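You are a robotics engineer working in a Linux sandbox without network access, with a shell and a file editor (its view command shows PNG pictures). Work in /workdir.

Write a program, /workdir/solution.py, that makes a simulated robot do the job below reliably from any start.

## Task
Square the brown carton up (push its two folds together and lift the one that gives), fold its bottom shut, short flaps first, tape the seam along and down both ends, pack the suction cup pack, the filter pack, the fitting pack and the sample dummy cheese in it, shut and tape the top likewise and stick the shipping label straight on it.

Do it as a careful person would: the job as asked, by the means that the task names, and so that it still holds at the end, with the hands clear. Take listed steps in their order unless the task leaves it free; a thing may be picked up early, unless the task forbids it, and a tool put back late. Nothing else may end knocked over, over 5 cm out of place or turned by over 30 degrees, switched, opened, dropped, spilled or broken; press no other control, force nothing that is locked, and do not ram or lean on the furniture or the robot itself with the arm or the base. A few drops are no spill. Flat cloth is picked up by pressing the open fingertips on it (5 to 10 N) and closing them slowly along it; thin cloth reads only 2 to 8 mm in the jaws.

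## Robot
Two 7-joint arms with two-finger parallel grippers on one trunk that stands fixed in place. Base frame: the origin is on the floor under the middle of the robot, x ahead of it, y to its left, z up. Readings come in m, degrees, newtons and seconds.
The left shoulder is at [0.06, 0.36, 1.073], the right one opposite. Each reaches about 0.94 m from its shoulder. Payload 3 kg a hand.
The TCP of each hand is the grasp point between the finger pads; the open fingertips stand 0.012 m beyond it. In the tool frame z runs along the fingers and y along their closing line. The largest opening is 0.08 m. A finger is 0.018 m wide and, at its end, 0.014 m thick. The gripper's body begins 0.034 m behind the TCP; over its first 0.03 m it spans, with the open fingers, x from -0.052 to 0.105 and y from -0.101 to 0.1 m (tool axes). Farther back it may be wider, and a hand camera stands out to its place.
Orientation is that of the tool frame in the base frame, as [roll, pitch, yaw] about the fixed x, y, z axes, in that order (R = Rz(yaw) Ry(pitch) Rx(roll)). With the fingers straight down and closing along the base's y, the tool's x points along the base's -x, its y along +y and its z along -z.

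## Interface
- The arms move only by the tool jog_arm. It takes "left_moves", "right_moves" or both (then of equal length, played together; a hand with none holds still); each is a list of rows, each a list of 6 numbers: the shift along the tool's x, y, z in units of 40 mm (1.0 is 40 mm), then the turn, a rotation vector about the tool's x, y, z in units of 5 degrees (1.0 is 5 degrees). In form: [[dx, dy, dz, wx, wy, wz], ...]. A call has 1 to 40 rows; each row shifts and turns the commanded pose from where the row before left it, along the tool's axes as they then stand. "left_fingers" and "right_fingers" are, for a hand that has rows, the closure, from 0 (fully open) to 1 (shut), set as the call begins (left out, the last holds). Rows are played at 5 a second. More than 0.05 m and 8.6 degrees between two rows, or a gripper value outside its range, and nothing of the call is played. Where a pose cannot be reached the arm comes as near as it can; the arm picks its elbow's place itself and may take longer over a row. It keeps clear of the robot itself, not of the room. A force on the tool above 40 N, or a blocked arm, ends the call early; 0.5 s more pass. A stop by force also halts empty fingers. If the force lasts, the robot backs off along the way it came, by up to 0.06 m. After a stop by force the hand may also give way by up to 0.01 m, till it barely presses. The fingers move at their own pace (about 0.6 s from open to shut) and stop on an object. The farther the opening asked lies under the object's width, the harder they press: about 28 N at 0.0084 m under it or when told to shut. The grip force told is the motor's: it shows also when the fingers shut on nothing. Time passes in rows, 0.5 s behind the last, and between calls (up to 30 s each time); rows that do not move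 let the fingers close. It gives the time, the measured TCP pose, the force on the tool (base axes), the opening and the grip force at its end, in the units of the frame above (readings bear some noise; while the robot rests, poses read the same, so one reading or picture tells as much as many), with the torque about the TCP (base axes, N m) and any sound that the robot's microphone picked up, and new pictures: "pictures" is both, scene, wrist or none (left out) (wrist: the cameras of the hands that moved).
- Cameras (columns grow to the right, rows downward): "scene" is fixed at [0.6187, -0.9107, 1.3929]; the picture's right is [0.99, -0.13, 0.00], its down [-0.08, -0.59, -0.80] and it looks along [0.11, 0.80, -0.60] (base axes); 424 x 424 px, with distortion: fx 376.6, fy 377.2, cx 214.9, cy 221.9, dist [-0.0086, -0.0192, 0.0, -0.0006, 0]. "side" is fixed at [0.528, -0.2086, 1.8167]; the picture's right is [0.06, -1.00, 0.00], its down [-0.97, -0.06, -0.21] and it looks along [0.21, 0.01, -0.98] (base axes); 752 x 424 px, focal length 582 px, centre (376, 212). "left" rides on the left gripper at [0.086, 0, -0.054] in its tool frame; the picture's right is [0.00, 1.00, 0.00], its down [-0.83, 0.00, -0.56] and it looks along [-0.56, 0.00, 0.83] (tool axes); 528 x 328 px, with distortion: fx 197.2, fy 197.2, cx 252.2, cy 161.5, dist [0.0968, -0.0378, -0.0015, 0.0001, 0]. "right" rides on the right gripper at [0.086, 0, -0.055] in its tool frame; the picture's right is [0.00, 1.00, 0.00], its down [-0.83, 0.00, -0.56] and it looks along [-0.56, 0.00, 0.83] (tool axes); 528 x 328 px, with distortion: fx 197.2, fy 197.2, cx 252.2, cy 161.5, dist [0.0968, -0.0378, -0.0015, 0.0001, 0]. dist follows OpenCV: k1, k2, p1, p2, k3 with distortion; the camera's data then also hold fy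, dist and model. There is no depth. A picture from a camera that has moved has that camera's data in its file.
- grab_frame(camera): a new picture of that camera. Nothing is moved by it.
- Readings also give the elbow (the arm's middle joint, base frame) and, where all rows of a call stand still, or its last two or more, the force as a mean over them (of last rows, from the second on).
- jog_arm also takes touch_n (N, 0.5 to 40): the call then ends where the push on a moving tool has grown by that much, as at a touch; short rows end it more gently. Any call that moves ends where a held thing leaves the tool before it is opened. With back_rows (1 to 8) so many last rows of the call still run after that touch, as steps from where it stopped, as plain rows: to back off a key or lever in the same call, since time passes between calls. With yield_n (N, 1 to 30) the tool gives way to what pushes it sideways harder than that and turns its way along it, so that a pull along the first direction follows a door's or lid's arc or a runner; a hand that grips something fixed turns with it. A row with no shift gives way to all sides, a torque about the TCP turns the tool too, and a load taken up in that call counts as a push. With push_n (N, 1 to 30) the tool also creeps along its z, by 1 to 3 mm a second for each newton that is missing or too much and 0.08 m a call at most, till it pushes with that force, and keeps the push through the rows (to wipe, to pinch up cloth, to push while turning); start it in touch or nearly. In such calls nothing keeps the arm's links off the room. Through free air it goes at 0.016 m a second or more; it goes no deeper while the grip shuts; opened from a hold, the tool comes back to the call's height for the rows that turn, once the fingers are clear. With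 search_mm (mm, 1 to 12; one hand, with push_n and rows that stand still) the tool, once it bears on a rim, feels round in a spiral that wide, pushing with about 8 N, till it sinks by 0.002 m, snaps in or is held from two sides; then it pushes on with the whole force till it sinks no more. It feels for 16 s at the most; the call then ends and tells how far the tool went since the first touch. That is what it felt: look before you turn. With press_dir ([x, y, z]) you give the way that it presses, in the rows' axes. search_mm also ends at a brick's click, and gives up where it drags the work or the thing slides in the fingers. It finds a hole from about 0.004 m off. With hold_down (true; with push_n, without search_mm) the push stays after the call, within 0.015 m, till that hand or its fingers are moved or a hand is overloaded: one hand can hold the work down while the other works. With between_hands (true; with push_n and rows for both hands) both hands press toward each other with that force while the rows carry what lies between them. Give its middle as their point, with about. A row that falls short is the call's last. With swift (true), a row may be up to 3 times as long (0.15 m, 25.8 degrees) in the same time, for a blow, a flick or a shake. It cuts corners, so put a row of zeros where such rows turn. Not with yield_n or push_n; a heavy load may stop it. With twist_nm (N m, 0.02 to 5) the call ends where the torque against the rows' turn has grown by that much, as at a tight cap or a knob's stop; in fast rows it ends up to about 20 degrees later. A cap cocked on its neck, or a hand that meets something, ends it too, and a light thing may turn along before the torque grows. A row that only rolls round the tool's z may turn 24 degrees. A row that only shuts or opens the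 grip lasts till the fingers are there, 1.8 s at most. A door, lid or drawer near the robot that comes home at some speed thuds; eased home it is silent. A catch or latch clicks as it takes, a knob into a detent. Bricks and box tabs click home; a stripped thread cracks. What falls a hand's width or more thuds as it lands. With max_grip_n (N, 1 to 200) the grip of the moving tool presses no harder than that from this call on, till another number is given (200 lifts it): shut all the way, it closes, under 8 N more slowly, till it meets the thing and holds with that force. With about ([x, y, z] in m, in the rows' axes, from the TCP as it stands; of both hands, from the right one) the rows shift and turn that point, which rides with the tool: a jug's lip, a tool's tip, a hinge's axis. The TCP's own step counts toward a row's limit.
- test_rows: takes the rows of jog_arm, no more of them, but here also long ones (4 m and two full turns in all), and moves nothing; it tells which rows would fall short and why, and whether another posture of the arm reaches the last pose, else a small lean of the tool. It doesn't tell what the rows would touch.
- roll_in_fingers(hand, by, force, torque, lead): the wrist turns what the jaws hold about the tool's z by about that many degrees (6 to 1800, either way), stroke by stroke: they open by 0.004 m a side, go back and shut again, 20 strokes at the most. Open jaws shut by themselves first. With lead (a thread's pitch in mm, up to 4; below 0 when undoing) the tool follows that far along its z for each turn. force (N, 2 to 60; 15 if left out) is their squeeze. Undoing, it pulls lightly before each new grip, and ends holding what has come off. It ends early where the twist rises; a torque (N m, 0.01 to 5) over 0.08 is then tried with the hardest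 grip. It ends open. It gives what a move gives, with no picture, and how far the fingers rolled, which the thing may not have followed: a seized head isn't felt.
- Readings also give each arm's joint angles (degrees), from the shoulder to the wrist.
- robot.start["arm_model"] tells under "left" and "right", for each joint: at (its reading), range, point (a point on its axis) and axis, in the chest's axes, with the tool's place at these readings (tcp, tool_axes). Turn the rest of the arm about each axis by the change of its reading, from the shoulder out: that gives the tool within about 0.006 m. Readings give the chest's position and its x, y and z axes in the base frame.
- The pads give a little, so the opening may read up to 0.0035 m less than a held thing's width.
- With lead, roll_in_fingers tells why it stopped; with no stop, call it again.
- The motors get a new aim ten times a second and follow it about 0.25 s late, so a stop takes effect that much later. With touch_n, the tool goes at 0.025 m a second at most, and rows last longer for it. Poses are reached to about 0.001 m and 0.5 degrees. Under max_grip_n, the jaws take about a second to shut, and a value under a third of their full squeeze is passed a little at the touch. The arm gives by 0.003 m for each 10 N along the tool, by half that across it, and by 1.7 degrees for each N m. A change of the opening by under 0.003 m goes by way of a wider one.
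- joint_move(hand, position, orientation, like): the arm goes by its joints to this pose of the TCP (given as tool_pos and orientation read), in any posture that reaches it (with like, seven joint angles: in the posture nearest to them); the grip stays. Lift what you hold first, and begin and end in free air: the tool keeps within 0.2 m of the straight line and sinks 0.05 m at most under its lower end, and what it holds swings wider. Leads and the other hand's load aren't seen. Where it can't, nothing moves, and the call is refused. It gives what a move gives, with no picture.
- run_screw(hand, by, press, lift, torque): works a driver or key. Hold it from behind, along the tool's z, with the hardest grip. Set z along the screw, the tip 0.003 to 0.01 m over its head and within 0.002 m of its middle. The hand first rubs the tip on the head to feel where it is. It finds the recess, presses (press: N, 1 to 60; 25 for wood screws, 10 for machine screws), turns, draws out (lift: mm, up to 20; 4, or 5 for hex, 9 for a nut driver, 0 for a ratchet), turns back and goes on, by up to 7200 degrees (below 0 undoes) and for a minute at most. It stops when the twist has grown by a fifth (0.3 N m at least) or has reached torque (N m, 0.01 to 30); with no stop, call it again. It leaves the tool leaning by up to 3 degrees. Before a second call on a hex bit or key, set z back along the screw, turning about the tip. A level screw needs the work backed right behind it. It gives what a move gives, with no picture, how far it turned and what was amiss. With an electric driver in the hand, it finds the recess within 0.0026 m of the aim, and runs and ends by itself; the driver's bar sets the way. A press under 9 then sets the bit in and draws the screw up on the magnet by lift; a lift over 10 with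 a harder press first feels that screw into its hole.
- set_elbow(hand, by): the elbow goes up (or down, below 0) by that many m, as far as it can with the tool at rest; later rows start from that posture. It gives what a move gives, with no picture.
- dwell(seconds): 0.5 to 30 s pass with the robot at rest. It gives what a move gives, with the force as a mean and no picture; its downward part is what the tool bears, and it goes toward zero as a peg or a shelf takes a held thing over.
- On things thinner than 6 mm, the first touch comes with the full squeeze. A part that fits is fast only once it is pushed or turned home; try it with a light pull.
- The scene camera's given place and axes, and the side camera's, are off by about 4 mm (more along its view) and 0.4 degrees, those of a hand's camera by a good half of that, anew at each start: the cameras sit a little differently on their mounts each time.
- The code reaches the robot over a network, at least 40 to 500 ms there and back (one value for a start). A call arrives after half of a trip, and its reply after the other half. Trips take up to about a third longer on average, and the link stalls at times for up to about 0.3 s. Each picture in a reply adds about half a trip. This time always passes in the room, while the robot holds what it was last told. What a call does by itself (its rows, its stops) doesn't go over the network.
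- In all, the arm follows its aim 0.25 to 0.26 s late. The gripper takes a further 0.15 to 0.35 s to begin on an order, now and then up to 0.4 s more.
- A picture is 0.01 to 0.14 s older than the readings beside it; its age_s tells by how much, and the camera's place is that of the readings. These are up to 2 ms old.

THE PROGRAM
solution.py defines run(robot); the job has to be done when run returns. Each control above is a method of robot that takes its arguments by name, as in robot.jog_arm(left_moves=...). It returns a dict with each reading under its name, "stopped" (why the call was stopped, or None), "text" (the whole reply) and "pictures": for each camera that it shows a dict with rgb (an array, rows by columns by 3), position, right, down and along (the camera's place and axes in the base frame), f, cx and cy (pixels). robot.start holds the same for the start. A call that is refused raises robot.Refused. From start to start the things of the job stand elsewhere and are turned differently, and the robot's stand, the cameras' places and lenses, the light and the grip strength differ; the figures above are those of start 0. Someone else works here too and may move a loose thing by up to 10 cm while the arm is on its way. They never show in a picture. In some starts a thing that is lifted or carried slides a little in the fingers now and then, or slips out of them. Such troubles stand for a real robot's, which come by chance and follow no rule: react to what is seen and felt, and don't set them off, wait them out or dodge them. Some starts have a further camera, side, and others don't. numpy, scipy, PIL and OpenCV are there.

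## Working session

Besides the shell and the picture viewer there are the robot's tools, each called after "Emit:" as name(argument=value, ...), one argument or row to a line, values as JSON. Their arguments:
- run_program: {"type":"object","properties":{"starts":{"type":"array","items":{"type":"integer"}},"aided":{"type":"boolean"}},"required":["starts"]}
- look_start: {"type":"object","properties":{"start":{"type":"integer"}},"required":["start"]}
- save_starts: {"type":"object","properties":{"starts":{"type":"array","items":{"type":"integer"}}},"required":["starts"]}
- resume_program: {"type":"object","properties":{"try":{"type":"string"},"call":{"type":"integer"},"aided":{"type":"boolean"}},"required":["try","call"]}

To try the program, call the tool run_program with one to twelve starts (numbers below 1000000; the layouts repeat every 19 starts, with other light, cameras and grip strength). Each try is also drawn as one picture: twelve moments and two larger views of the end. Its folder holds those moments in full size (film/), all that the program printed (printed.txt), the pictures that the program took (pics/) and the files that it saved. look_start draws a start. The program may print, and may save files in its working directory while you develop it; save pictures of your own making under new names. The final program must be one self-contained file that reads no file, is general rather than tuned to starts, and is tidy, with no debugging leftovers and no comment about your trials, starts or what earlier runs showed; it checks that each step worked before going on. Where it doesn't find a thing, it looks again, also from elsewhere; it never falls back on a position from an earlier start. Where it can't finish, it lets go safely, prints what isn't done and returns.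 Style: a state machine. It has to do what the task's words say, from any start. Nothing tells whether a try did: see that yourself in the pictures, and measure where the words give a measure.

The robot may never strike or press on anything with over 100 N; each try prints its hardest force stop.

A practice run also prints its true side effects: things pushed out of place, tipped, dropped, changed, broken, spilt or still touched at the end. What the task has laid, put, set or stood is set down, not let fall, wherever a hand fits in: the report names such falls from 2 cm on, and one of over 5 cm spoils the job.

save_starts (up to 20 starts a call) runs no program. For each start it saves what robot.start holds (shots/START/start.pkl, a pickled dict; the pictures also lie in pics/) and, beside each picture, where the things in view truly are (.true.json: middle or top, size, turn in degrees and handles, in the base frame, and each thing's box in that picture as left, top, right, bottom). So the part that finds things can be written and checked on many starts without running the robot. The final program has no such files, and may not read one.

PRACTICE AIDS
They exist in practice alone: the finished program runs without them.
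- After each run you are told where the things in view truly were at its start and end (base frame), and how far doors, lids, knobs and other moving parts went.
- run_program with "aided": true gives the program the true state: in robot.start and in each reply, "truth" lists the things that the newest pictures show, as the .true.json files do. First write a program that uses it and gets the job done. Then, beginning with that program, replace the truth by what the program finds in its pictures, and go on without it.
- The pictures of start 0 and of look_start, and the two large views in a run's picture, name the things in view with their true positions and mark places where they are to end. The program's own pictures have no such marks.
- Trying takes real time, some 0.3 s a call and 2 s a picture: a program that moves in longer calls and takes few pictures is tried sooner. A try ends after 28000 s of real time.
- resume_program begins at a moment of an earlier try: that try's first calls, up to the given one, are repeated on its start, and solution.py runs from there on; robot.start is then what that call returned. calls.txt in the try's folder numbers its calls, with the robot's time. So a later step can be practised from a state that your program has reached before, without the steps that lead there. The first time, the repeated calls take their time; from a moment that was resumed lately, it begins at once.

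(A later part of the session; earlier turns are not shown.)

```bash
cd /workdir && for r in 055_start91 056_start91 057_start91 064_start91 055_start98 057_start98 064_start98; do echo == $r; sed -n '/STATE fold_left_flap call/,/STATE hold_flaps/p' runs/$r/log.txt | cut -c1-220 | head -10; done; diff <(sed -n '/def fold_left_flap/,/def hold_flaps/p' src_bak_0610/p6_job.py) <(sed -n '/def fold_left_flap/,/def hold_flaps/p' src/p6_job.py)
```

```text
== 055_start91
STATE fold_left_flap call 79 t=253 03:41:57
# 80 travel:1196 t=258 L[0.708 -0.035 0.934] F[0.0 0.5 -0.5] w0.0242 g0 q[-9 49 45 91 12 33 -79] R[0.692 -0.252 0.978] F[0.7 -0.3 -0.8] w0.0795 g0 q[-22 26 35 103 -17 57 -71]
# 81 fold_left_flap:1582 t=262 R[0.694 -0.255 0.918] F[-1.5 -0.8 2.9] w0.0793 g0 q[-20 31 32 105 -21 51 -69]
# 82 fold_down:1599 t=266 L[0.711 -0.136 0.971] F[0.4 0.9 1.6] w0.0242 g0 q[-1 57 49 79 14 31 -78]
# 83 fold_down:1600 t=269 L[0.713 -0.172 0.933] F[1.3 -0.1 7.3] w0.0243 g0 q[6 64 46 70 12 31 -77]
# 84 fold_left_flap:1586 t=271 R[0.695 -0.256 0.998] F[0.2 -0.9 -1.0] w0.0798 g0 q[-21 24 35 102 -16 59 -72]
STATE fold_right_flap call 84 t=271 03:42:16
# 85 fold_right_flap:1593 t=274 R[0.736 -0.381 0.934] F[0.4 0.1 0.3] w0.0798 g0 q[-45 46 43 90 13 62 -108]
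# 86 fold_down:1599 t=277 R[0.733 -0.281 0.970] F[0.1 -2.4 -0.8] w0.0240 g0 q[-44 45 50 95 22 59 -107]
# 87 fold_down:1600 t=281 R[0.734 -0.246 0.931] F[0.9 -2.9 5.7] w0.0241 g0 q[-40 49 49 96 22 53 -107]
== 056_start91
STATE fold_left_flap call 81 t=254 04:25:41
# 82 travel:1246 t=259 L[0.708 -0.035 0.934] F[-0.1 -0.8 0.5] w0.0246 g0 q[-8 48 43 91 14 33 -80] R[0.694 -0.252 0.978] F[-0.2 0.6 -0.4] w0.0797 g0 q[-20 25 33 103 -16 57 -72]
# 83 fold_left_flap:1652 t=262 R[0.696 -0.255 0.919] F[0.0 0.4 4.5] w0.0792 g0 q[-20 31 32 105 -21 50 -69]
# 84 fold_down:1670 t=266 L[0.712 -0.135 0.971] F[0.8 1.2 -0.1] w0.0247 g1 q[-0 57 48 78 16 32 -79]
# 85 fold_down:1671 t=269 L[0.713 -0.173 0.932] F[0.2 2.6 5.6] w0.0245 g0 q[6 64 46 70 14 31 -78]
# 86 fold_left_flap:1656 t=271 R[0.696 -0.256 0.998] F[0.0 -0.1 -0.6] w0.0795 g0 q[-22 24 35 102 -16 59 -72]
STATE fold_right_flap call 86 t=271 04:25:59
# 87 fold_right_flap:1663 t=274 R[0.736 -0.381 0.933] F[0.7 -0.2 0.0] w0.0795 g0 q[-44 45 42 90 15 62 -108]
# 88 fold_down:1670 t=277 R[0.735 -0.280 0.971] F[0.3 -1.8 -0.5] w0.0243 g0 q[-43 44 49 94 23 59 -107]
# 89 fold_down:1671 t=281 R[0.735 -0.243 0.932] F[0.9 -2.3 6.4] w0.0243 g0 q[-39 48 48 95 23 54 -108]
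== 057_start91
STATE fold_left_flap call 92 t=287 04:55:24
# 93 travel:1257 t=292 L[0.710 -0.038 0.937] F[0.6 0.4 -0.1] w0.0244 g0 q[-8 49 44 90 13 35 -79] R[0.696 -0.254 0.981] F[-0.1 0.4 -0.6] w0.0796 g0 q[-20 25 33 103 -16 57 -71]
# 94 fold_left_flap:1663 t=295 R[0.693 -0.256 0.916] F[2.3 0.4 3.3] w0.0796 g0 q[-18 30 30 106 -19 50 -70]
# 95 fold_down:1682 t=299 L[0.712 -0.138 0.969] F[0.2 3.3 0.3] w0.0246 g0 q[-0 58 48 78 15 31 -78]
# 96 fold_down:1683 t=302 L[0.714 -0.174 0.930] F[0.2 3.1 6.2] w0.0242 g0 q[6 64 46 70 13 31 -78]
# 97 fold_left_flap:1667 t=304 R[0.692 -0.257 0.995] F[-0.5 0.4 -0.2] w0.0794 g0 q[-20 23 33 103 -14 58 -73]
STATE fold_right_flap call 97 t=304 04:55:41
# 98 fold_right_flap:1674 t=307 R[0.736 -0.383 0.934] F[-0.2 0.3 0.7] w0.0794 g0 q[-43 45 41 90 16 63 -109]
# 99 fold_down:1682 t=310 R[0.736 -0.285 0.972] F[0.2 -2.8 0.4] w0.0242 g0 q[-42 44 48 94 24 60 -107]
# 100 fold_down:1683 t=314 R[0.735 -0.248 0.931] F[-1.0 -3.7 5.5] w0.0242 g0 q[-39 47 47 96 24 54 -108]
== 064_start91
STATE fold_left_flap call 82 t=253 07:02:16
# 83 travel:1320 t=257 L[0.706 -0.034 0.934] F[-0.3 0.0 -0.2] w0.0243 g0 q[-10 49 46 93 11 32 -78] R[0.696 -0.253 0.979] F[0.7 0.5 -1.0] w0.0796 g0 q[-22 26 35 102 -18 57 -71]
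# 84 fold_left_flap:1725 t=261 R[0.693 -0.252 0.915] F[-1.8 -1.5 4.8] w0.0799 g1 q[-21 31 34 105 -23 51 -68]
# 85 fold_down:1745 t=264 L[0.712 -0.136 0.972] F[0.4 2.4 -1.0] w0.0244 g0 q[-1 58 49 79 13 31 -76]
# 86 fold_down:1746 t=268 L[0.716 -0.164 0.951] F[0.3 2.7 2.6] w0.0243 g0 q[4 62 47 72 12 31 -76] STOP touch
PRINT fold_left_flap: the left flap doesn't fold down
# 87 open_and_rise:1303 t=270 R[0.694 -0.257 0.916] F[0.0 -1.7 2.5] w0.0796 g0 q[-22 31 34 105 -22 51 -69]
# 88 open_and_rise:1305 t=271 R[0.694 -0.256 0.970] F[0.8 -1.1 0.5] w0.0797 g0 q[-23 27 37 103 -18 56 -71]
# 89 travel:1320 t=275 R[0.662 -0.601 1.082] F[-0.1 0.4 0.1] w0.0797 g0 q[-32 29 16 76 -12 91 -16]
# 90 open_and_rise:1303 t=278 L[0.716 -0.166 0.953] F[-0.6 -0.5 0.7] w0.0445 g0 q[4 62 48 72 12 31 -76]
== 055_start98
STATE fold_left_flap call 102 t=297 03:42:21
# 103 travel:1196 t=301 L[0.714 -0.039 0.936] F[1.1 -0.1 -0.1] w0.0241 g0 q[-7 49 42 88 15 36 -82] R[0.695 -0.257 0.979] F[-0.1 0.6 0.3] w0.0799 g0 q[-17 24 29 103 -14 57 -71]
# 104 fold_left_flap:1582 t=304 R[0.690 -0.258 0.916] F[-0.9 0.5 4.7] w0.0799 g0 q[-16 29 27 106 -17 49 -70]
# 105 fold_down:1599 t=308 L[0.714 -0.139 0.970] F[1.0 2.7 0.1] w0.0241 g1 q[1 57 46 75 17 35 -80]
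# 106 fold_down:1600 t=311 L[0.715 -0.174 0.931] F[1.3 2.1 5.9] w0.0241 g0 q[7 64 44 67 15 34 -79]
# 107 fold_left_flap:1586 t=313 R[0.690 -0.258 0.996] F[0.2 -0.6 0.1] w0.0799 g0 q[-17 22 30 103 -12 58 -72]
STATE fold_right_flap call 107 t=313 03:42:37
# 108 fold_right_flap:1593 t=315 R[0.732 -0.386 0.934] F[-0.4 0.2 0.7] w0.0799 g0 q[-40 42 36 92 21 62 -111]
# 109 fold_down:1599 t=318 R[0.732 -0.286 0.970] F[-0.6 -1.8 2.4] w0.0237 g0 q[-40 40 43 96 30 59 -110]
# 110 fold_down:1600 t=322 R[0.733 -0.249 0.931] F[-3.0 -2.6 6.9] w0.0237 g0 q[-36 44 42 97 30 54 -111]
== 057_start98
STATE fold_left_flap call 123 t=354 04:57:14
# 124 travel:1257 t=358 L[0.714 -0.036 0.935] F[-1.1 0.2 -0.6] w0.0240 g0 q[-6 49 42 88 15 36 -82] R[0.694 -0.257 0.979] F[0.9 0.0 -0.5] w0.0801 g0 q[-16 24 28 104 -13 56 -72]
# 125 fold_left_flap:1663 t=362 R[0.692 -0.256 0.916] F[0.4 -0.8 3.7] w0.0801 g0 q[-15 29 26 106 -16 49 -71]
# 126 fold_down:1682 t=365 L[0.712 -0.140 0.971] F[-0.1 3.3 -1.2] w0.0240 g0 q[2 56 45 76 19 34 -81]
# 127 fold_down:1683 t=368 L[0.713 -0.175 0.932] F[-0.1 3.0 3.6] w0.0240 g0 q[8 63 43 68 17 33 -80]
# 128 fold_left_flap:1667 t=370 R[0.691 -0.256 0.996] F[0.1 -0.1 0.4] w0.0801 g0 q[-16 22 28 103 -12 58 -73]
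STATE fold_right_flap call 128 t=370 04:57:33
# 129 fold_right_flap:1674 t=373 R[0.733 -0.385 0.934] F[0.6 0.2 -0.6] w0.0801 g0 q[-39 41 35 92 22 62 -112]
# 130 fold_down:1682 t=376 R[0.733 -0.284 0.971] F[0.2 -2.1 -0.8] w0.0234 g0 q[-39 40 42 95 31 60 -111]
# 131 fold_down:1683 t=379 R[0.733 -0.248 0.932] F[0.3 -1.9 5.7] w0.0235 g0 q[-35 44 42 96 31 54 -112]
== 064_start98
STATE fold_left_flap call 105 t=294 07:03:01
# 106 travel:1320 t=299 L[0.717 -0.037 0.933] F[-0.9 0.4 0.2] w0.0243 g0 q[-8 51 44 87 11 36 -79] R[0.694 -0.254 0.981] F[-0.6 0.0 1.0] w0.0799 g0 q[-18 24 30 103 -14 57 -72]
# 107 fold_left_flap:1725 t=302 R[0.694 -0.255 0.917] F[0.7 0.9 3.9] w0.0799 g0 q[-16 29 28 105 -17 49 -70]
# 108 fold_down:1745 t=306 L[0.713 -0.138 0.971] F[1.1 2.2 -0.4] w0.0244 g0 q[-0 58 49 77 13 34 -78]
# 109 fold_down:1746 t=309 L[0.713 -0.174 0.933] F[1.6 2.7 5.2] w0.0243 g0 q[6 65 47 69 11 32 -77]
# 110 fold_left_flap:1729 t=311 R[0.694 -0.256 0.996] F[0.4 -0.3 -0.2] w0.0799 g0 q[-17 23 30 102 -13 58 -72]
STATE fold_right_flap call 110 t=311 07:03:21
# 111 fold_right_flap:1736 t=313 R[0.734 -0.386 0.933] F[-0.4 0.8 0.8] w0.0799 g0 q[-42 43 38 91 18 62 -110]
# 112 fold_down:1745 t=316 R[0.735 -0.283 0.972] F[0.5 -2.0 1.3] w0.0235 g0 q[-41 42 45 95 27 59 -108]
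# 113 fold_down:1746 t=320 R[0.735 -0.247 0.931] F[0.1 -5.2 6.0] w0.0235 g0 q[-37 46 45 96 27 53 -109]
26,27c26,29
<         self.arms.go(hand, way[:5], 0.7, step=0.012)
<         if self.arms.go(hand, way[5:], touch_n=16, step=0.005) or self.arms.force(hand)[2] < 2:
---
>         arms = self.arms
>         arms.go(hand, way[:5], 0.7, step=0.012)
>         arms.go(hand, way[5:], touch_n=16, step=0.005)
>         if norm(arms.pose(hand).p - way[-1].p) > 0.009 or arms.force(hand)[2] < 2:
```

View /workdir/runs/064_start98/film.png

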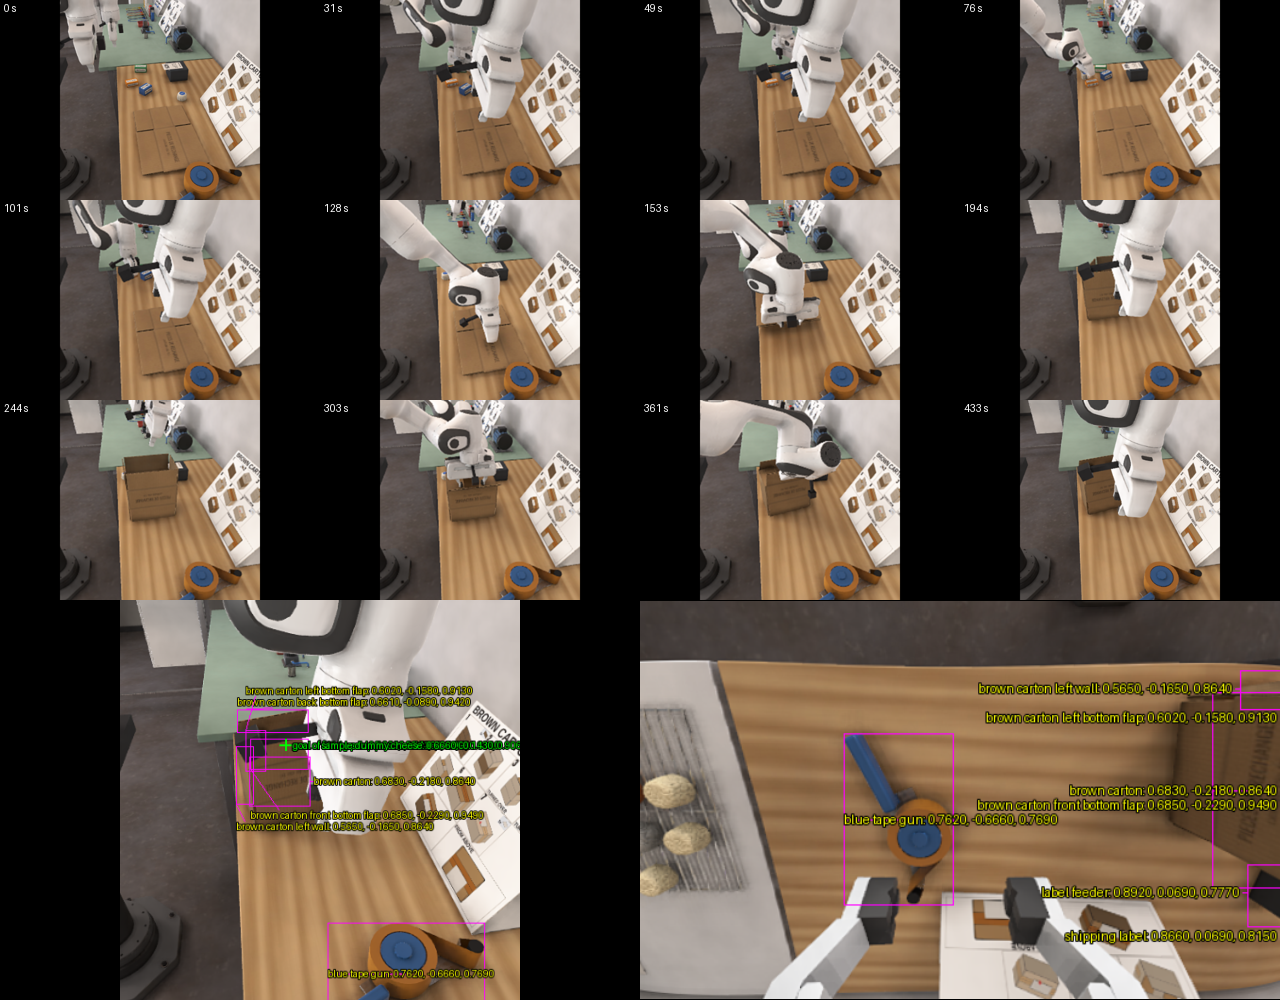

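```bash
cd /workdir && ls runs/064_start91/film runs/064_start98/film; grep -n "" runs/064_start91/calls.txt | sed -n 78,90p | cut -c1-200; diff <(cat src_bak_0610/p1_arms.py src_bak_0610/p4_box.py) <(cat src/p1_arms.py src/p4_box.py); diff <(sed -n '/def true_up/,/def fold_left_flap/p' src_bak_0610/p6_job.py) <(sed -n '/def true_up/,/def fold_left_flap/p' src/p6_job.py)
```

```text
runs/064_start91/film:
00_0s.png
01_27s.png
02_47s.png
03_79s.png
04_109s.png
05_143s.png
06_181s.png
07_205s.png
08_242s.png
09_305s.png
10_362s.png
11_420s.png

runs/064_start98/film:
00_0s.png
01_31s.png
02_49s.png
03_76s.png
04_101s.png
05_128s.png
06_153s.png
07_194s.png
08_244s.png
09_303s.png
10_361s.png
11_433s.png
78:78 242.0 s grab_frame
79:79 244.0 s jog_arm
80:80 246.4 s jog_arm
81:81 250.2 s jog_arm
82:82 252.6 s jog_arm
83:83 257.2 s jog_arm
84:84 260.9 s jog_arm
85:85 264.1 s jog_arm
86:86 267.7 s jog_arm
87:87 269.5 s jog_arm
88:88 271.4 s jog_arm
89:89 275.3 s jog_arm
90:90 278.5 s jog_arm
25d24
< LABEL_ASIDE = -0.03
```

View /workdir/runs/064_start91/film.png

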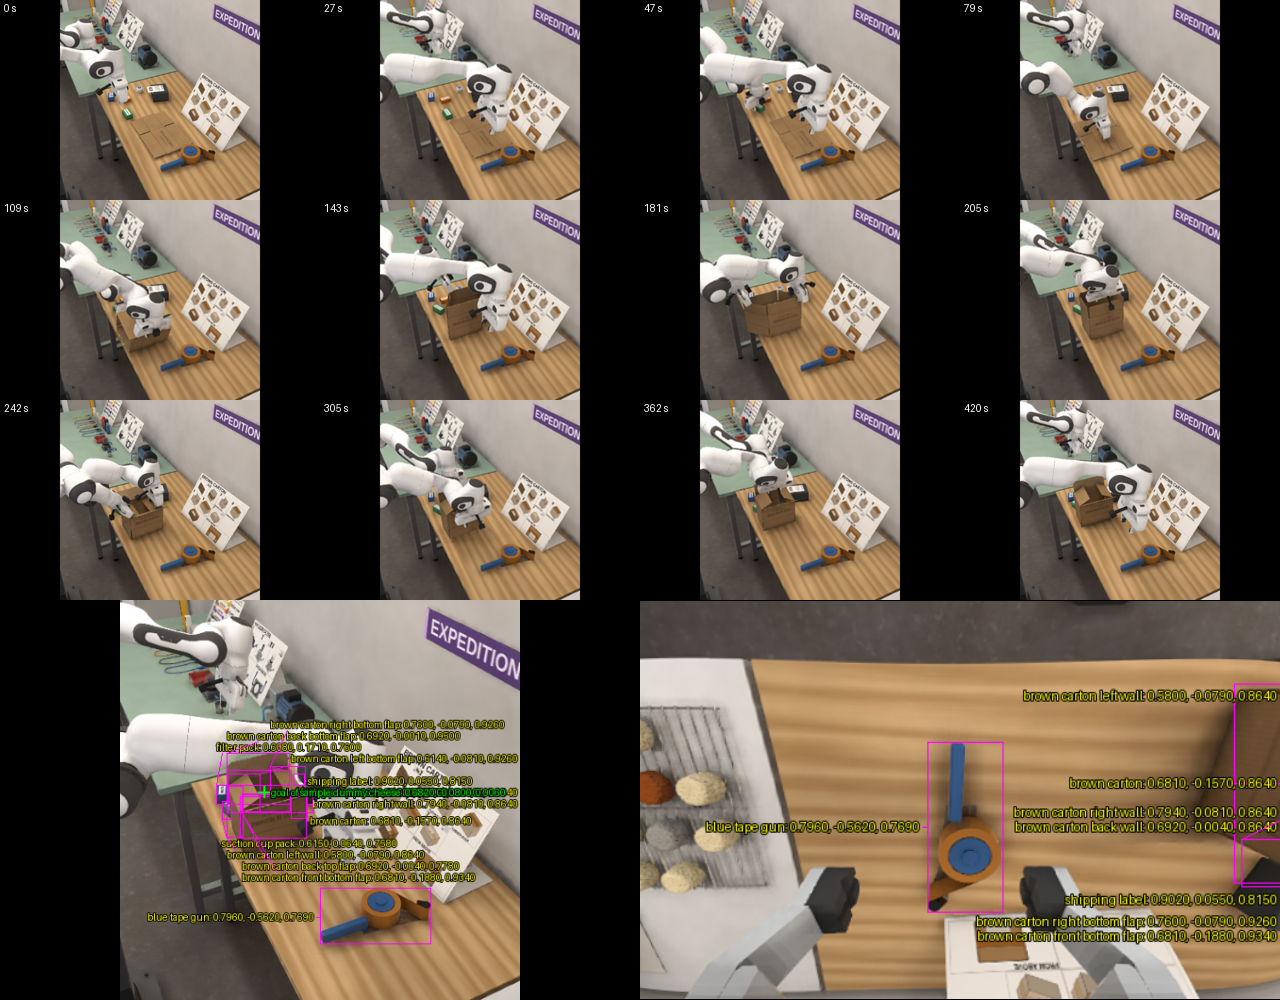

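```bash
cd /workdir && sed -n '/DROP/,$p' runs/064_start97/log.txt | cut -c1-200 | head -42
```

```text
DROP ('tape_far_half', -1, 0.7) 8 12
# 102 tape_far_half:1890 t=270 R[0.796 -0.203 1.140] F[1.3 0.2 -3.6] w0.0219 g24 q[-15 32 24 76 41 66 73]
# 103 tape_far_half:1890 t=272 R[0.795 -0.203 1.140] F[0.5 -0.3 0.6] w0.0300 g0 q[-15 32 24 77 42 66 73] >>heard: snap, thud
# 104 tape_far_half:1890 t=274 R[0.795 -0.203 1.141] F[-0.3 -0.4 -0.6] w0.0479 g0 q[-15 32 24 77 42 66 73]
# 105 tape_far_half:1890 t=276 R[0.795 -0.203 1.140] F[0.0 -0.2 0.3] w0.0000 g19 q[-15 32 24 77 42 66 73]
PRINT tape_far_half: the held thing left the tool (injected)
# 106 open_and_rise:1303 t=278 L[0.604 -0.210 0.929] F[-0.1 -0.9 15.0] w0.0744 g0 q[58 44 -12 82 -25 37 69]
# 107 open_and_rise:1305 t=279 L[0.586 -0.207 0.969] F[0.3 0.3 1.0] w0.0764 g0 q[59 38 -12 85 -25 40 68]
# 108 travel:1320 t=283 L[0.660 0.181 1.083] F[-0.6 0.5 0.1] w0.0764 g0 q[23 23 -9 83 7 88 13]
STATE return_gun call 108 t=283 07:04:50
# 109 travel:1320 t=287 R[0.709 -0.611 0.990] F[-0.2 -0.1 0.7] w0.0799 g0 q[-26 42 10 67 -11 86 -16]
# 110 look right ['see_gun', 'look_from']
    find gun None ([[0.79, -0.203, 1.167]], -3.0)
# 111 travel:1320 t=289 R[0.664 -0.600 1.080] F[0.2 0.0 0.3] w0.0799 g0 q[-30 29 13 76 -10 91 -16]
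# 112 look right ['see_gun', 'look_from']
    find gun None ([[0.79, -0.203, 1.167]], -3.0)
# 113 travel:1320 t=292 R[0.723 -0.519 1.083] F[-0.1 -0.5 0.7] w0.0799 g0 q[-21 38 14 60 -11 97 -8]
# 114 look right ['see_gun', 'look_from']
    find gun None ([[0.79, -0.203, 1.167]], -3.0)
# 115 travel:1320 t=294 R[0.671 -0.713 1.080] F[-0.6 0.1 0.5] w0.0799 g0 q[-32 44 8 50 -12 100 -26]
# 116 look right ['see_gun', 'look_from']
    find gun None ([[0.79, -0.203, 1.167]], -3.0)
STATE fetch_gun call 116 t=294 07:05:08
# 117 travel:1320 t=298 R[0.695 -0.204 1.092] F[0.2 0.2 -0.1] w0.0799 g0 q[-3 32 22 71 -7 94 18]
# 118 look right ['see_box', 'look_from']
    truebox [ 0.6785 -0.2015  0.9118] yaw 2.0 skew -2.3 | [0.678, -0.278, 0.864] yaw 2.0 tilt 90 bb=46 bt=1 bw=92 fb=46 ft=0 lb=88 lw=88 rb=88 rw=88
    box [ 0.6788 -0.2014  0.9118] yaw 1.6 skew 1.4 score 0.49 ajar 0.018
# 119 travel:1320 t=300 R[0.740 -0.192 1.069] F[-0.3 0.4 -0.2] w0.0799 g0 q[2 45 21 52 -10 100 18]
# 120 look right ['see_fallen_gun', 'look_from']
# 121 travel:1320 t=304 R[0.799 -0.299 1.080] F[0.7 -0.2 0.6] w0.0799 g0 q[-7 44 28 57 -33 88 -73]
# 122 look right ['see_fallen_gun', 'look_from']
# 123 travel:1320 t=308 R[0.756 -0.323 1.076] F[-0.3 0.5 -0.3] w0.0799 g0 q[-6 45 18 50 -11 102 7]
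# 124 look right ['see_fallen_gun', 'look_from']
# 125 travel:1320 t=310 R[0.623 -0.401 1.085] F[-0.3 0.9 0.3] w0.0799 g0 q[-23 12 21 99 -5 84 -0]
# 126 look right ['see_fallen_gun', 'look_from']
# 127 travel:1320 t=312 R[0.686 -0.578 1.079] F[-0.1 0.2 -0.4] w0.0799 g0 q[-27 32 14 70 -11 94 -14]
# 128 look right ['see_fallen_gun', 'look_from']
    fallen gun ('roll', array([ 0.957, -0.064,  0.767]), 'handle', array([1.011, 0.055, 0.767]), -127, 1) ([[0.79, -0.203, 1.167]], -3.0, 89)
# 129 travel:1320 t=323 L[0.673 -0.088 0.872] F[0.6 0.3 0.6] w0.0801 g0 q[16 46 20 90 51 32 -102] R[0.678 -0.315 0.873] F[-0.7 0.2 0.2] w0.0799 g0 q[-41 40 39 108 26 50 -118]
# 130 squeeze:2053 t=325 L[0.677 -0.110 0.873] F[-0.4 1.8 -0.4] w0.0801 g0 q[18 48 19 86 49 32 -99] R[0.683 -0.296 0.871] F[-0.1 -1.0 -0.9] w0.0799 g0 q[-39 41 40 107 27 49 -117] STOP touch
# 131 shift_box:1996 t=328 L[0.635 -0.095 0.874] F[-1.0 -0.4 0.3] w0.0801 g0 q[15 42 23 97 53 28 -105] R[0.637 -0.325 0.875] F[0.0 0.7 -0.6] w0.0799 g0 q[-46 34 42 117 31 47 -122]
# 132 travel:1320 t=332 L[0.665 0.181 1.080] F[0.8 0.4 0.3] w0.0801 g0 q[20 24 -6 81 6 89 13] R[0.661 -0.599 1.078] F[-0.1 0.0 0.0] w0.0799 g0 q[-34 28 18 77 -13 91 -15]
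```

```bash
cd /workdir && for s in 94 95 99 100; do echo == $s; sed -n '/DROP/,$p' runs/064_start$s/log.txt | grep -E "STATE|PRINT|fallen gun|truebox|push_gun.*STOP|turn_gun.*STOP" | sed 's/ [0-9:]*$//; s/truebox \(.*skew [-0-9.]*\).*/tb \1/' | cut -c1-150 | head -44; done
```

```text
== 94
PRINT aim_gun: the held thing left the tool (injected)
STATE return_gun call 115 t=322
STATE fetch_gun call 123 t=336
    tb [ 0.681  -0.202   0.9117] yaw 3.0 skew -0.5
    fallen gun ('roll', array([ 0.788, -0.4  ,  0.77 ]), 'handle', array([ 0.907, -0.345,  0.767]), -143, -1) ([[0.907, -0.343, 0.761]], -144.0, 176)
# 141 push_gun:2006 t=383 R[0.790 -0.405 0.812] F[0.2 0.8 0.0] w0.0050 g0 q[-16 53 17 79 -17 51 36] STOP touch
STATE fetch_gun call 144 t=394
    tb [ 0.681  -0.202   0.9117] yaw 3.0 skew -0.5
    fallen gun ('roll', array([ 0.66 , -0.553,  0.77 ]), 'handle', array([ 0.777, -0.495,  0.766]), -141, -1) ([[0.776, -0.494, 0.761]], -143.0, 176)
# 161 turn_gun:2023 t=438 R[0.742 -0.563 1.030] F[0.6 -0.5 -3.3] w0.0220 g14 q[-44 26 31 96 -13 46 -10] STOP touch
STATE fetch_gun call 166 t=456
    tb [ 0.681  -0.202   0.9117] yaw 3.0 skew -0.5
    fallen gun ('roll', array([ 0.765, -0.537,  0.767]), 'handle', array([ 0.638, -0.567,  0.767]), 2, 1) ([[0.632, -0.562, 0.769]], 0.0, 0)
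STATE fold_right_flap call 178 t=477
STATE hold_flaps call 181 t=493
    tb [ 0.6805 -0.1995  0.9117] yaw 3.0 skew -0.1
STATE take_gun call 186 t=506
STATE aim_gun call 192 t=524
PRINT aim_gun: stopped in row 1 (right hand): the held thing left the tool; the commanded pose is now the measured one
STATE return_gun call 200 t=539
STATE fetch_gun call 208 t=552
    tb [ 0.6665 -0.196   0.9117] yaw 5.0 skew -0.3
    fallen gun ('roll', array([ 0.971, -0.082,  0.767]), 'handle', array([1.072, 0.   , 0.767]), -153, 1) ([[0.8, -0.198, 1.181]], 7.0, 91)
STATE fetch_gun call 227 t=602
    tb [ 0.635  -0.21    0.9117] yaw 0.0 skew -0.1
    fallen gun ('roll', array([ 0.968, -0.081,  0.767]), 'handle', array([ 1.071, -0.   ,  0.767]), -154, 1) ([[0.8, -0.198, 1.181]], 7.0, 91)
# 243 push_gun:2006 t=652 R[0.851 -0.065 0.813] F[-0.6 -0.5 0.1] w0.0038 g0 q[-1 79 44 46 -34 49 -125] STOP touch
STATE fetch_gun call 247 t=672
PRINT fetch_gun: the carton is not to be seen
STATE fetch_gun call 255 t=695
PRINT fetch_gun: the carton is not to be seen
STATE fetch_gun call 262 t=709
PRINT fetch_gun: the carton is not to be seen
STATE fetch_gun call 269 t=723
PRINT fetch_gun: the carton is not to be seen
PRINT Not done: shut and tape its bottom; pack the suction cup pack; pack the filter pack; pack the fitting pack; pack the sample dummy cheese; shut a
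== 95
PRINT aim_gun: the held thing left the tool (injected)
STATE return_gun call 127 t=360
# 128 return_gun:1946 t=362 R[0.686 -0.367 1.148] F[0.2 -2.4 0.1] w0.0279 g17 q[-30 12 18 100 48 76 57] STOP stopped in row 9 (right hand): the force 
PRINT return_gun: stopped in row 9 (right hand): the force on the tool passed its limit at 42 N (the readings are from after the stop); the commanded 
STATE return_gun call 128 t=362
# 129 return_gun:1946 t=366 R[0.638 -0.462 0.941] F[0.9 0.0 0.1] w0.0000 g18 q[-29 12 19 130 41 23 -24] >>heard: thud STOP stopped in row 13 (right ha
PRINT return_gun: stopped in row 13 (right hand): the held thing left the tool; the commanded pose is now the measured one
STATE return_gun call 129 t=366
STATE take_gun call 131 t=369
STATE aim_gun call 137 t=382
STATE tape_far_half call 141 t=397
STATE shift_hold call 156 t=426
STATE tape_near_half call 159 t=434
STATE cut_tape call 165 t=451
PRINT cut_tape: the tape was not heard to snap
STATE cut_tape call 183 t=484
PRINT cut_tape: the tape gun has caught on the carton's edge
STATE cut_tape call 184 t=486
PRINT cut_tape: the tape gun has caught on the carton's edge
STATE cut_tape call 185 t=487
PRINT cut_tape: the tape gun has caught on the carton's edge
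STATE cut_tape call 186 t=490
PRINT cut_tape: the tape gun has caught on the carton's edge
STATE return_gun call 190 t=501
# 192 return_gun:1947 t=514 R[0.648 -0.558 0.770] F[-1.2 0.9 -0.5] w0.0219 g23 q[-40 42 24 123 25 -9 -52] STOP touch
STATE see_again call 196 t=521
STATE fold_right_flap call 200 t=529
PRINT fold_right_flap: the right flap doesn't fold down
STATE fold_right_flap call 206 t=550
PRINT fold_right_flap: the right flap doesn't fold down
STATE fold_right_flap call 212 t=568
PRINT fold_right_flap: the right flap doesn't fold down
STATE fold_right_flap call 218 t=587
PRINT fold_right_flap: the right flap doesn't fold down
PRINT Not done: shut and tape its bottom; pack the suction cup pack; pack the filter pack; pack the fitting pack; pack the sample dummy cheese; shut a
== 99
PRINT return_gun: the held thing left the tool (injected)
STATE return_gun call 143 t=397
STATE fetch_gun call 151 t=410
    tb [ 0.694 -0.208  0.912] yaw 2.0 skew -0.9
    fallen gun ('roll', array([ 0.866, -0.382,  0.77 ]), 'handle', array([ 0.995, -0.356,  0.768]), -157, -1) ([[0.996, -0.356, 0.761]], -158.0, 176)
# 167 push_gun:2006 t=455 R[0.867 -0.404 0.814] F[0.0 0.5 1.1] w0.0032 g0 q[-1 66 0 53 -13 55 35] STOP touch
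STATE fetch_gun call 170 t=467
    tb [ 0.694 -0.208  0.912] yaw 2.0 skew -0.9
    fallen gun ('roll', array([ 0.702, -0.556,  0.77 ]), 'handle', array([ 0.83 , -0.533,  0.765]), -158, -1) ([[0.829, -0.533, 0.761]], -159.0, 176)
# 185 push_gun:2006 t=507 R[0.705 -0.562 0.812] F[-0.3 -0.5 0.8] w0.0032 g0 q[-19 42 2 97 -2 41 14] STOP touch
STATE fetch_gun call 188 t=513
    tb [ 0.694 -0.208  0.912] yaw 2.0 skew -0.9
    fallen gun ('roll', array([ 0.701, -0.557,  0.77 ]), 'handle', array([ 0.829, -0.533,  0.764]), -158, -1) ([[0.828, -0.534, 0.761]], -159.0, 176)
# 203 push_gun:2006 t=555 R[0.702 -0.563 0.812] F[-0.5 -1.2 0.9] w0.0039 g0 q[-19 42 2 97 -2 41 14] STOP touch
STATE fetch_gun call 206 t=561
    tb [ 0.694 -0.208  0.912] yaw 2.0 skew -0.9
    fallen gun ('roll', array([ 0.701, -0.556,  0.77 ]), 'handle', array([ 0.829, -0.53 ,  0.768]), -157, -1) ([[0.828, -0.533, 0.761]], -159.0, 176)
# 221 push_gun:2006 t=599 R[0.703 -0.562 0.812] F[0.5 0.5 0.6] w0.0043 g0 q[-19 42 2 98 -2 41 14] STOP touch
STATE fetch_gun call 224 t=605
    tb [ 0.694 -0.208  0.912] yaw 2.0 skew -0.9
    fallen gun ('roll', array([ 0.701, -0.556,  0.77 ]), 'handle', array([ 0.829, -0.533,  0.765]), -158, -1) ([[0.828, -0.534, 0.761]], -159.0, 176)
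# 239 push_gun:2006 t=643 R[0.704 -0.562 0.811] F[-0.2 -0.6 0.1] w0.0038 g0 q[-19 42 2 97 -3 41 14] STOP touch
STATE fetch_gun call 242 t=650
    tb [ 0.694 -0.208  0.912] yaw 2.0 skew -0.9
    fallen gun ('roll', array([ 0.701, -0.556,  0.77 ]), 'handle', array([ 0.829, -0.533,  0.767]), -158, -1) ([[0.828, -0.535, 0.761]], -160.0, 176)
# 257 push_gun:2006 t=689 R[0.703 -0.564 0.812] F[-0.7 -0.3 1.2] w0.0038 g0 q[-20 42 2 97 -2 41 14] STOP touch
STATE fetch_gun call 260 t=695
    tb [ 0.694 -0.208  0.912] yaw 2.0 skew -0.9
    fallen gun ('roll', array([ 0.7  , -0.555,  0.77 ]), 'handle', array([ 0.829, -0.531,  0.766]), -158, -1) ([[0.827, -0.533, 0.761]], -160.0, 176)
# 275 push_gun:2006 t=735 R[0.703 -0.562 0.811] F[0.3 -0.9 -0.2] w0.0038 g0 q[-20 42 2 97 -3 41 14] STOP touch
STATE fetch_gun call 278 t=741
    tb [ 0.694 -0.208  0.912] yaw 2.0 skew -0.9
    fallen gun ('roll', array([ 0.699, -0.554,  0.77 ]), 'handle', array([ 0.828, -0.532,  0.765]), -158, -1) ([[0.827, -0.532, 0.761]], -159.0, 176)
# 293 push_gun:2006 t=780 R[0.701 -0.561 0.812] F[0.7 -0.3 0.3] w0.0032 g0 q[-20 41 3 98 -3 41 14] STOP touch
STATE fetch_gun call 296 t=786
    tb [ 0.694 -0.208  0.912] yaw 2.0 skew -0.9
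    fallen gun ('roll', array([ 0.7  , -0.554,  0.77 ]), 'handle', array([ 0.829, -0.531,  0.766]), -158, -1) ([[0.828, -0.532, 0.761]], -159.0, 176)
# 311 push_gun:2006 t=828 R[0.702 -0.561 0.812] F[-0.2 0.2 0.9] w0.0039 g0 q[-20 42 3 97 -3 41 14] STOP touch
STATE fetch_gun call 314 t=834
    tb [ 0.694 -0.208  0.912] yaw 2.0 skew -0.9
    fallen gun ('roll', array([ 0.7  , -0.554,  0.77 ]), 'handle', array([ 0.829, -0.531,  0.765]), -158, -1) ([[0.828, -0.533, 0.761]], -160.0, 176)
# 329 push_gun:2006 t=875 R[0.704 -0.560 0.811] F[0.1 -0.4 0.5] w0.0033 g0 q[-20 42 3 97 -3 41 14] STOP touch
STATE fetch_gun call 332 t=882
    tb [ 0.694 -0.208  0.912] yaw 2.0 skew -0.9
== 100
PRINT return_gun: the held thing left the tool (injected)
STATE return_gun call 176 t=422
# 177 return_gun:1946 t=424 R[0.679 -0.403 0.996] F[-0.7 0.1 -1.3] w0.0000 g35 q[-25 20 10 109 52 66 15] STOP stopped in row 6 (right hand): the held 
PRINT return_gun: stopped in row 6 (right hand): the held thing left the tool; the commanded pose is now the measured one
STATE return_gun call 177 t=424
STATE fetch_gun call 185 t=434
    tb [ 0.6975 -0.196   0.9119] yaw 4.0 skew -2.5
    fallen gun ('roll', array([ 0.689, -0.335,  0.794]), 'handle', array([ 0.816, -0.309,  0.773]), -168, 0) ([[0.817, -0.31, 0.772]], -169.0, 90)
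# 201 push_gun:2006 t=471 R[0.689 -0.335 0.860] F[0.0 -0.3 0.9] w0.0046 g0 q[-15 32 18 109 -14 42 -79] STOP touch
STATE fetch_gun call 204 t=479
    tb [ 0.6975 -0.196   0.9119] yaw 4.0 skew -2.5
    fallen gun ('roll', array([ 0.697, -0.421,  0.77 ]), 'handle', array([ 0.827, -0.408,  0.767]), -162, -1) ([[0.827, -0.407, 0.761]], -164.0, 176)
# 219 push_gun:2006 t=516 R[0.699 -0.427 0.812] F[-0.6 -0.2 1.0] w0.0033 g0 q[-9 37 3 106 -3 37 26] STOP touch
STATE fetch_gun call 222 t=522
    tb [ 0.6975 -0.196   0.9119] yaw 4.0 skew -2.5
    fallen gun ('roll', array([ 0.701, -0.534,  0.77 ]), 'handle', array([ 0.831, -0.516,  0.768]), -160, -1) ([[0.828, -0.518, 0.761]], -162.0, 176)
# 237 push_gun:2006 t=557 R[0.703 -0.541 0.811] F[-0.4 -0.3 0.1] w0.0043 g0 q[-18 41 2 99 -2 40 16] STOP touch
STATE fetch_gun call 240 t=563
    tb [ 0.6975 -0.196   0.9119] yaw 4.0 skew -2.5
    fallen gun ('roll', array([ 0.696, -0.542,  0.77 ]), 'handle', array([ 0.825, -0.525,  0.766]), -160, -1) ([[0.823, -0.526, 0.761]], -162.0, 176)
# 255 push_gun:2006 t=596 R[0.700 -0.549 0.812] F[-0.4 -0.5 0.4] w0.0043 g0 q[-19 41 3 100 -3 40 16] STOP touch
STATE fetch_gun call 258 t=601
    tb [ 0.6975 -0.196   0.9119] yaw 4.0 skew -2.5
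    fallen gun ('roll', array([ 0.694, -0.542,  0.77 ]), 'handle', array([ 0.824, -0.525,  0.766]), -161, -1) ([[0.821, -0.525, 0.761]], -162.0, 176)
# 273 push_gun:2006 t=634 R[0.696 -0.548 0.812] F[0.0 -0.4 1.2] w0.0046 g0 q[-19 40 3 100 -3 40 15] STOP touch
STATE fetch_gun call 276 t=639
    tb [ 0.6975 -0.196   0.9119] yaw 4.0 skew -2.5
    fallen gun ('roll', array([ 0.695, -0.541,  0.77 ]), 'handle', array([ 0.825, -0.523,  0.768]), -160, -1) ([[0.822, -0.524, 0.761]], -162.0, 176)
# 291 push_gun:2006 t=674 R[0.698 -0.548 0.811] F[0.5 0.0 1.0] w0.0039 g0 q[-20 40 3 100 -4 40 16] STOP touch
STATE fetch_gun call 294 t=679
    tb [ 0.6975 -0.196   0.9119] yaw 4.0 skew -2.5
    fallen gun ('roll', array([ 0.696, -0.542,  0.77 ]), 'handle', array([ 0.825, -0.523,  0.766]), -160, -1) ([[0.823, -0.524, 0.761]], -161.0, 176)
# 309 push_gun:2006 t=714 R[0.698 -0.548 0.812] F[-0.3 0.1 0.2] w0.0027 g0 q[-20 40 4 100 -3 40 16] STOP touch
STATE fetch_gun call 312 t=720
    tb [ 0.6975 -0.196   0.9119] yaw 4.0 skew -2.5
    fallen gun ('roll', array([ 0.696, -0.542,  0.77 ]), 'handle', array([ 0.826, -0.524,  0.765]), -160, -1) ([[0.823, -0.524, 0.761]], -161.0, 176)
# 327 push_gun:2006 t=755 R[0.698 -0.549 0.812] F[-0.2 0.6 0.1] w0.0032 g0 q[-21 40 4 100 -5 40 16] STOP touch
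STATE fetch_gun call 330 t=760
    tb [ 0.6975 -0.196   0.9119] yaw 4.0 skew -2.5
    fallen gun ('roll', array([ 0.698, -0.541,  0.77 ]), 'handle', array([ 0.827, -0.522,  0.765]), -160, -1) ([[0.824, -0.522, 0.761]], -161.0, 176)
# 345 push_gun:2006 t=796 R[0.699 -0.547 0.811] F[-0.1 0.3 1.2] w0.0037 g1 q[-22 41 6 100 -6 40 18] STOP touch
STATE fetch_gun call 348 t=801
    tb [ 0.6975 -0.196   0.9119] yaw 4.0 skew -2.5
    fallen gun ('roll', array([ 0.696, -0.542,  0.77 ]), 'handle', array([ 0.825, -0.522,  0.766]), -159, -1) ([[0.823, -0.522, 0.761]], -161.0, 176)
```

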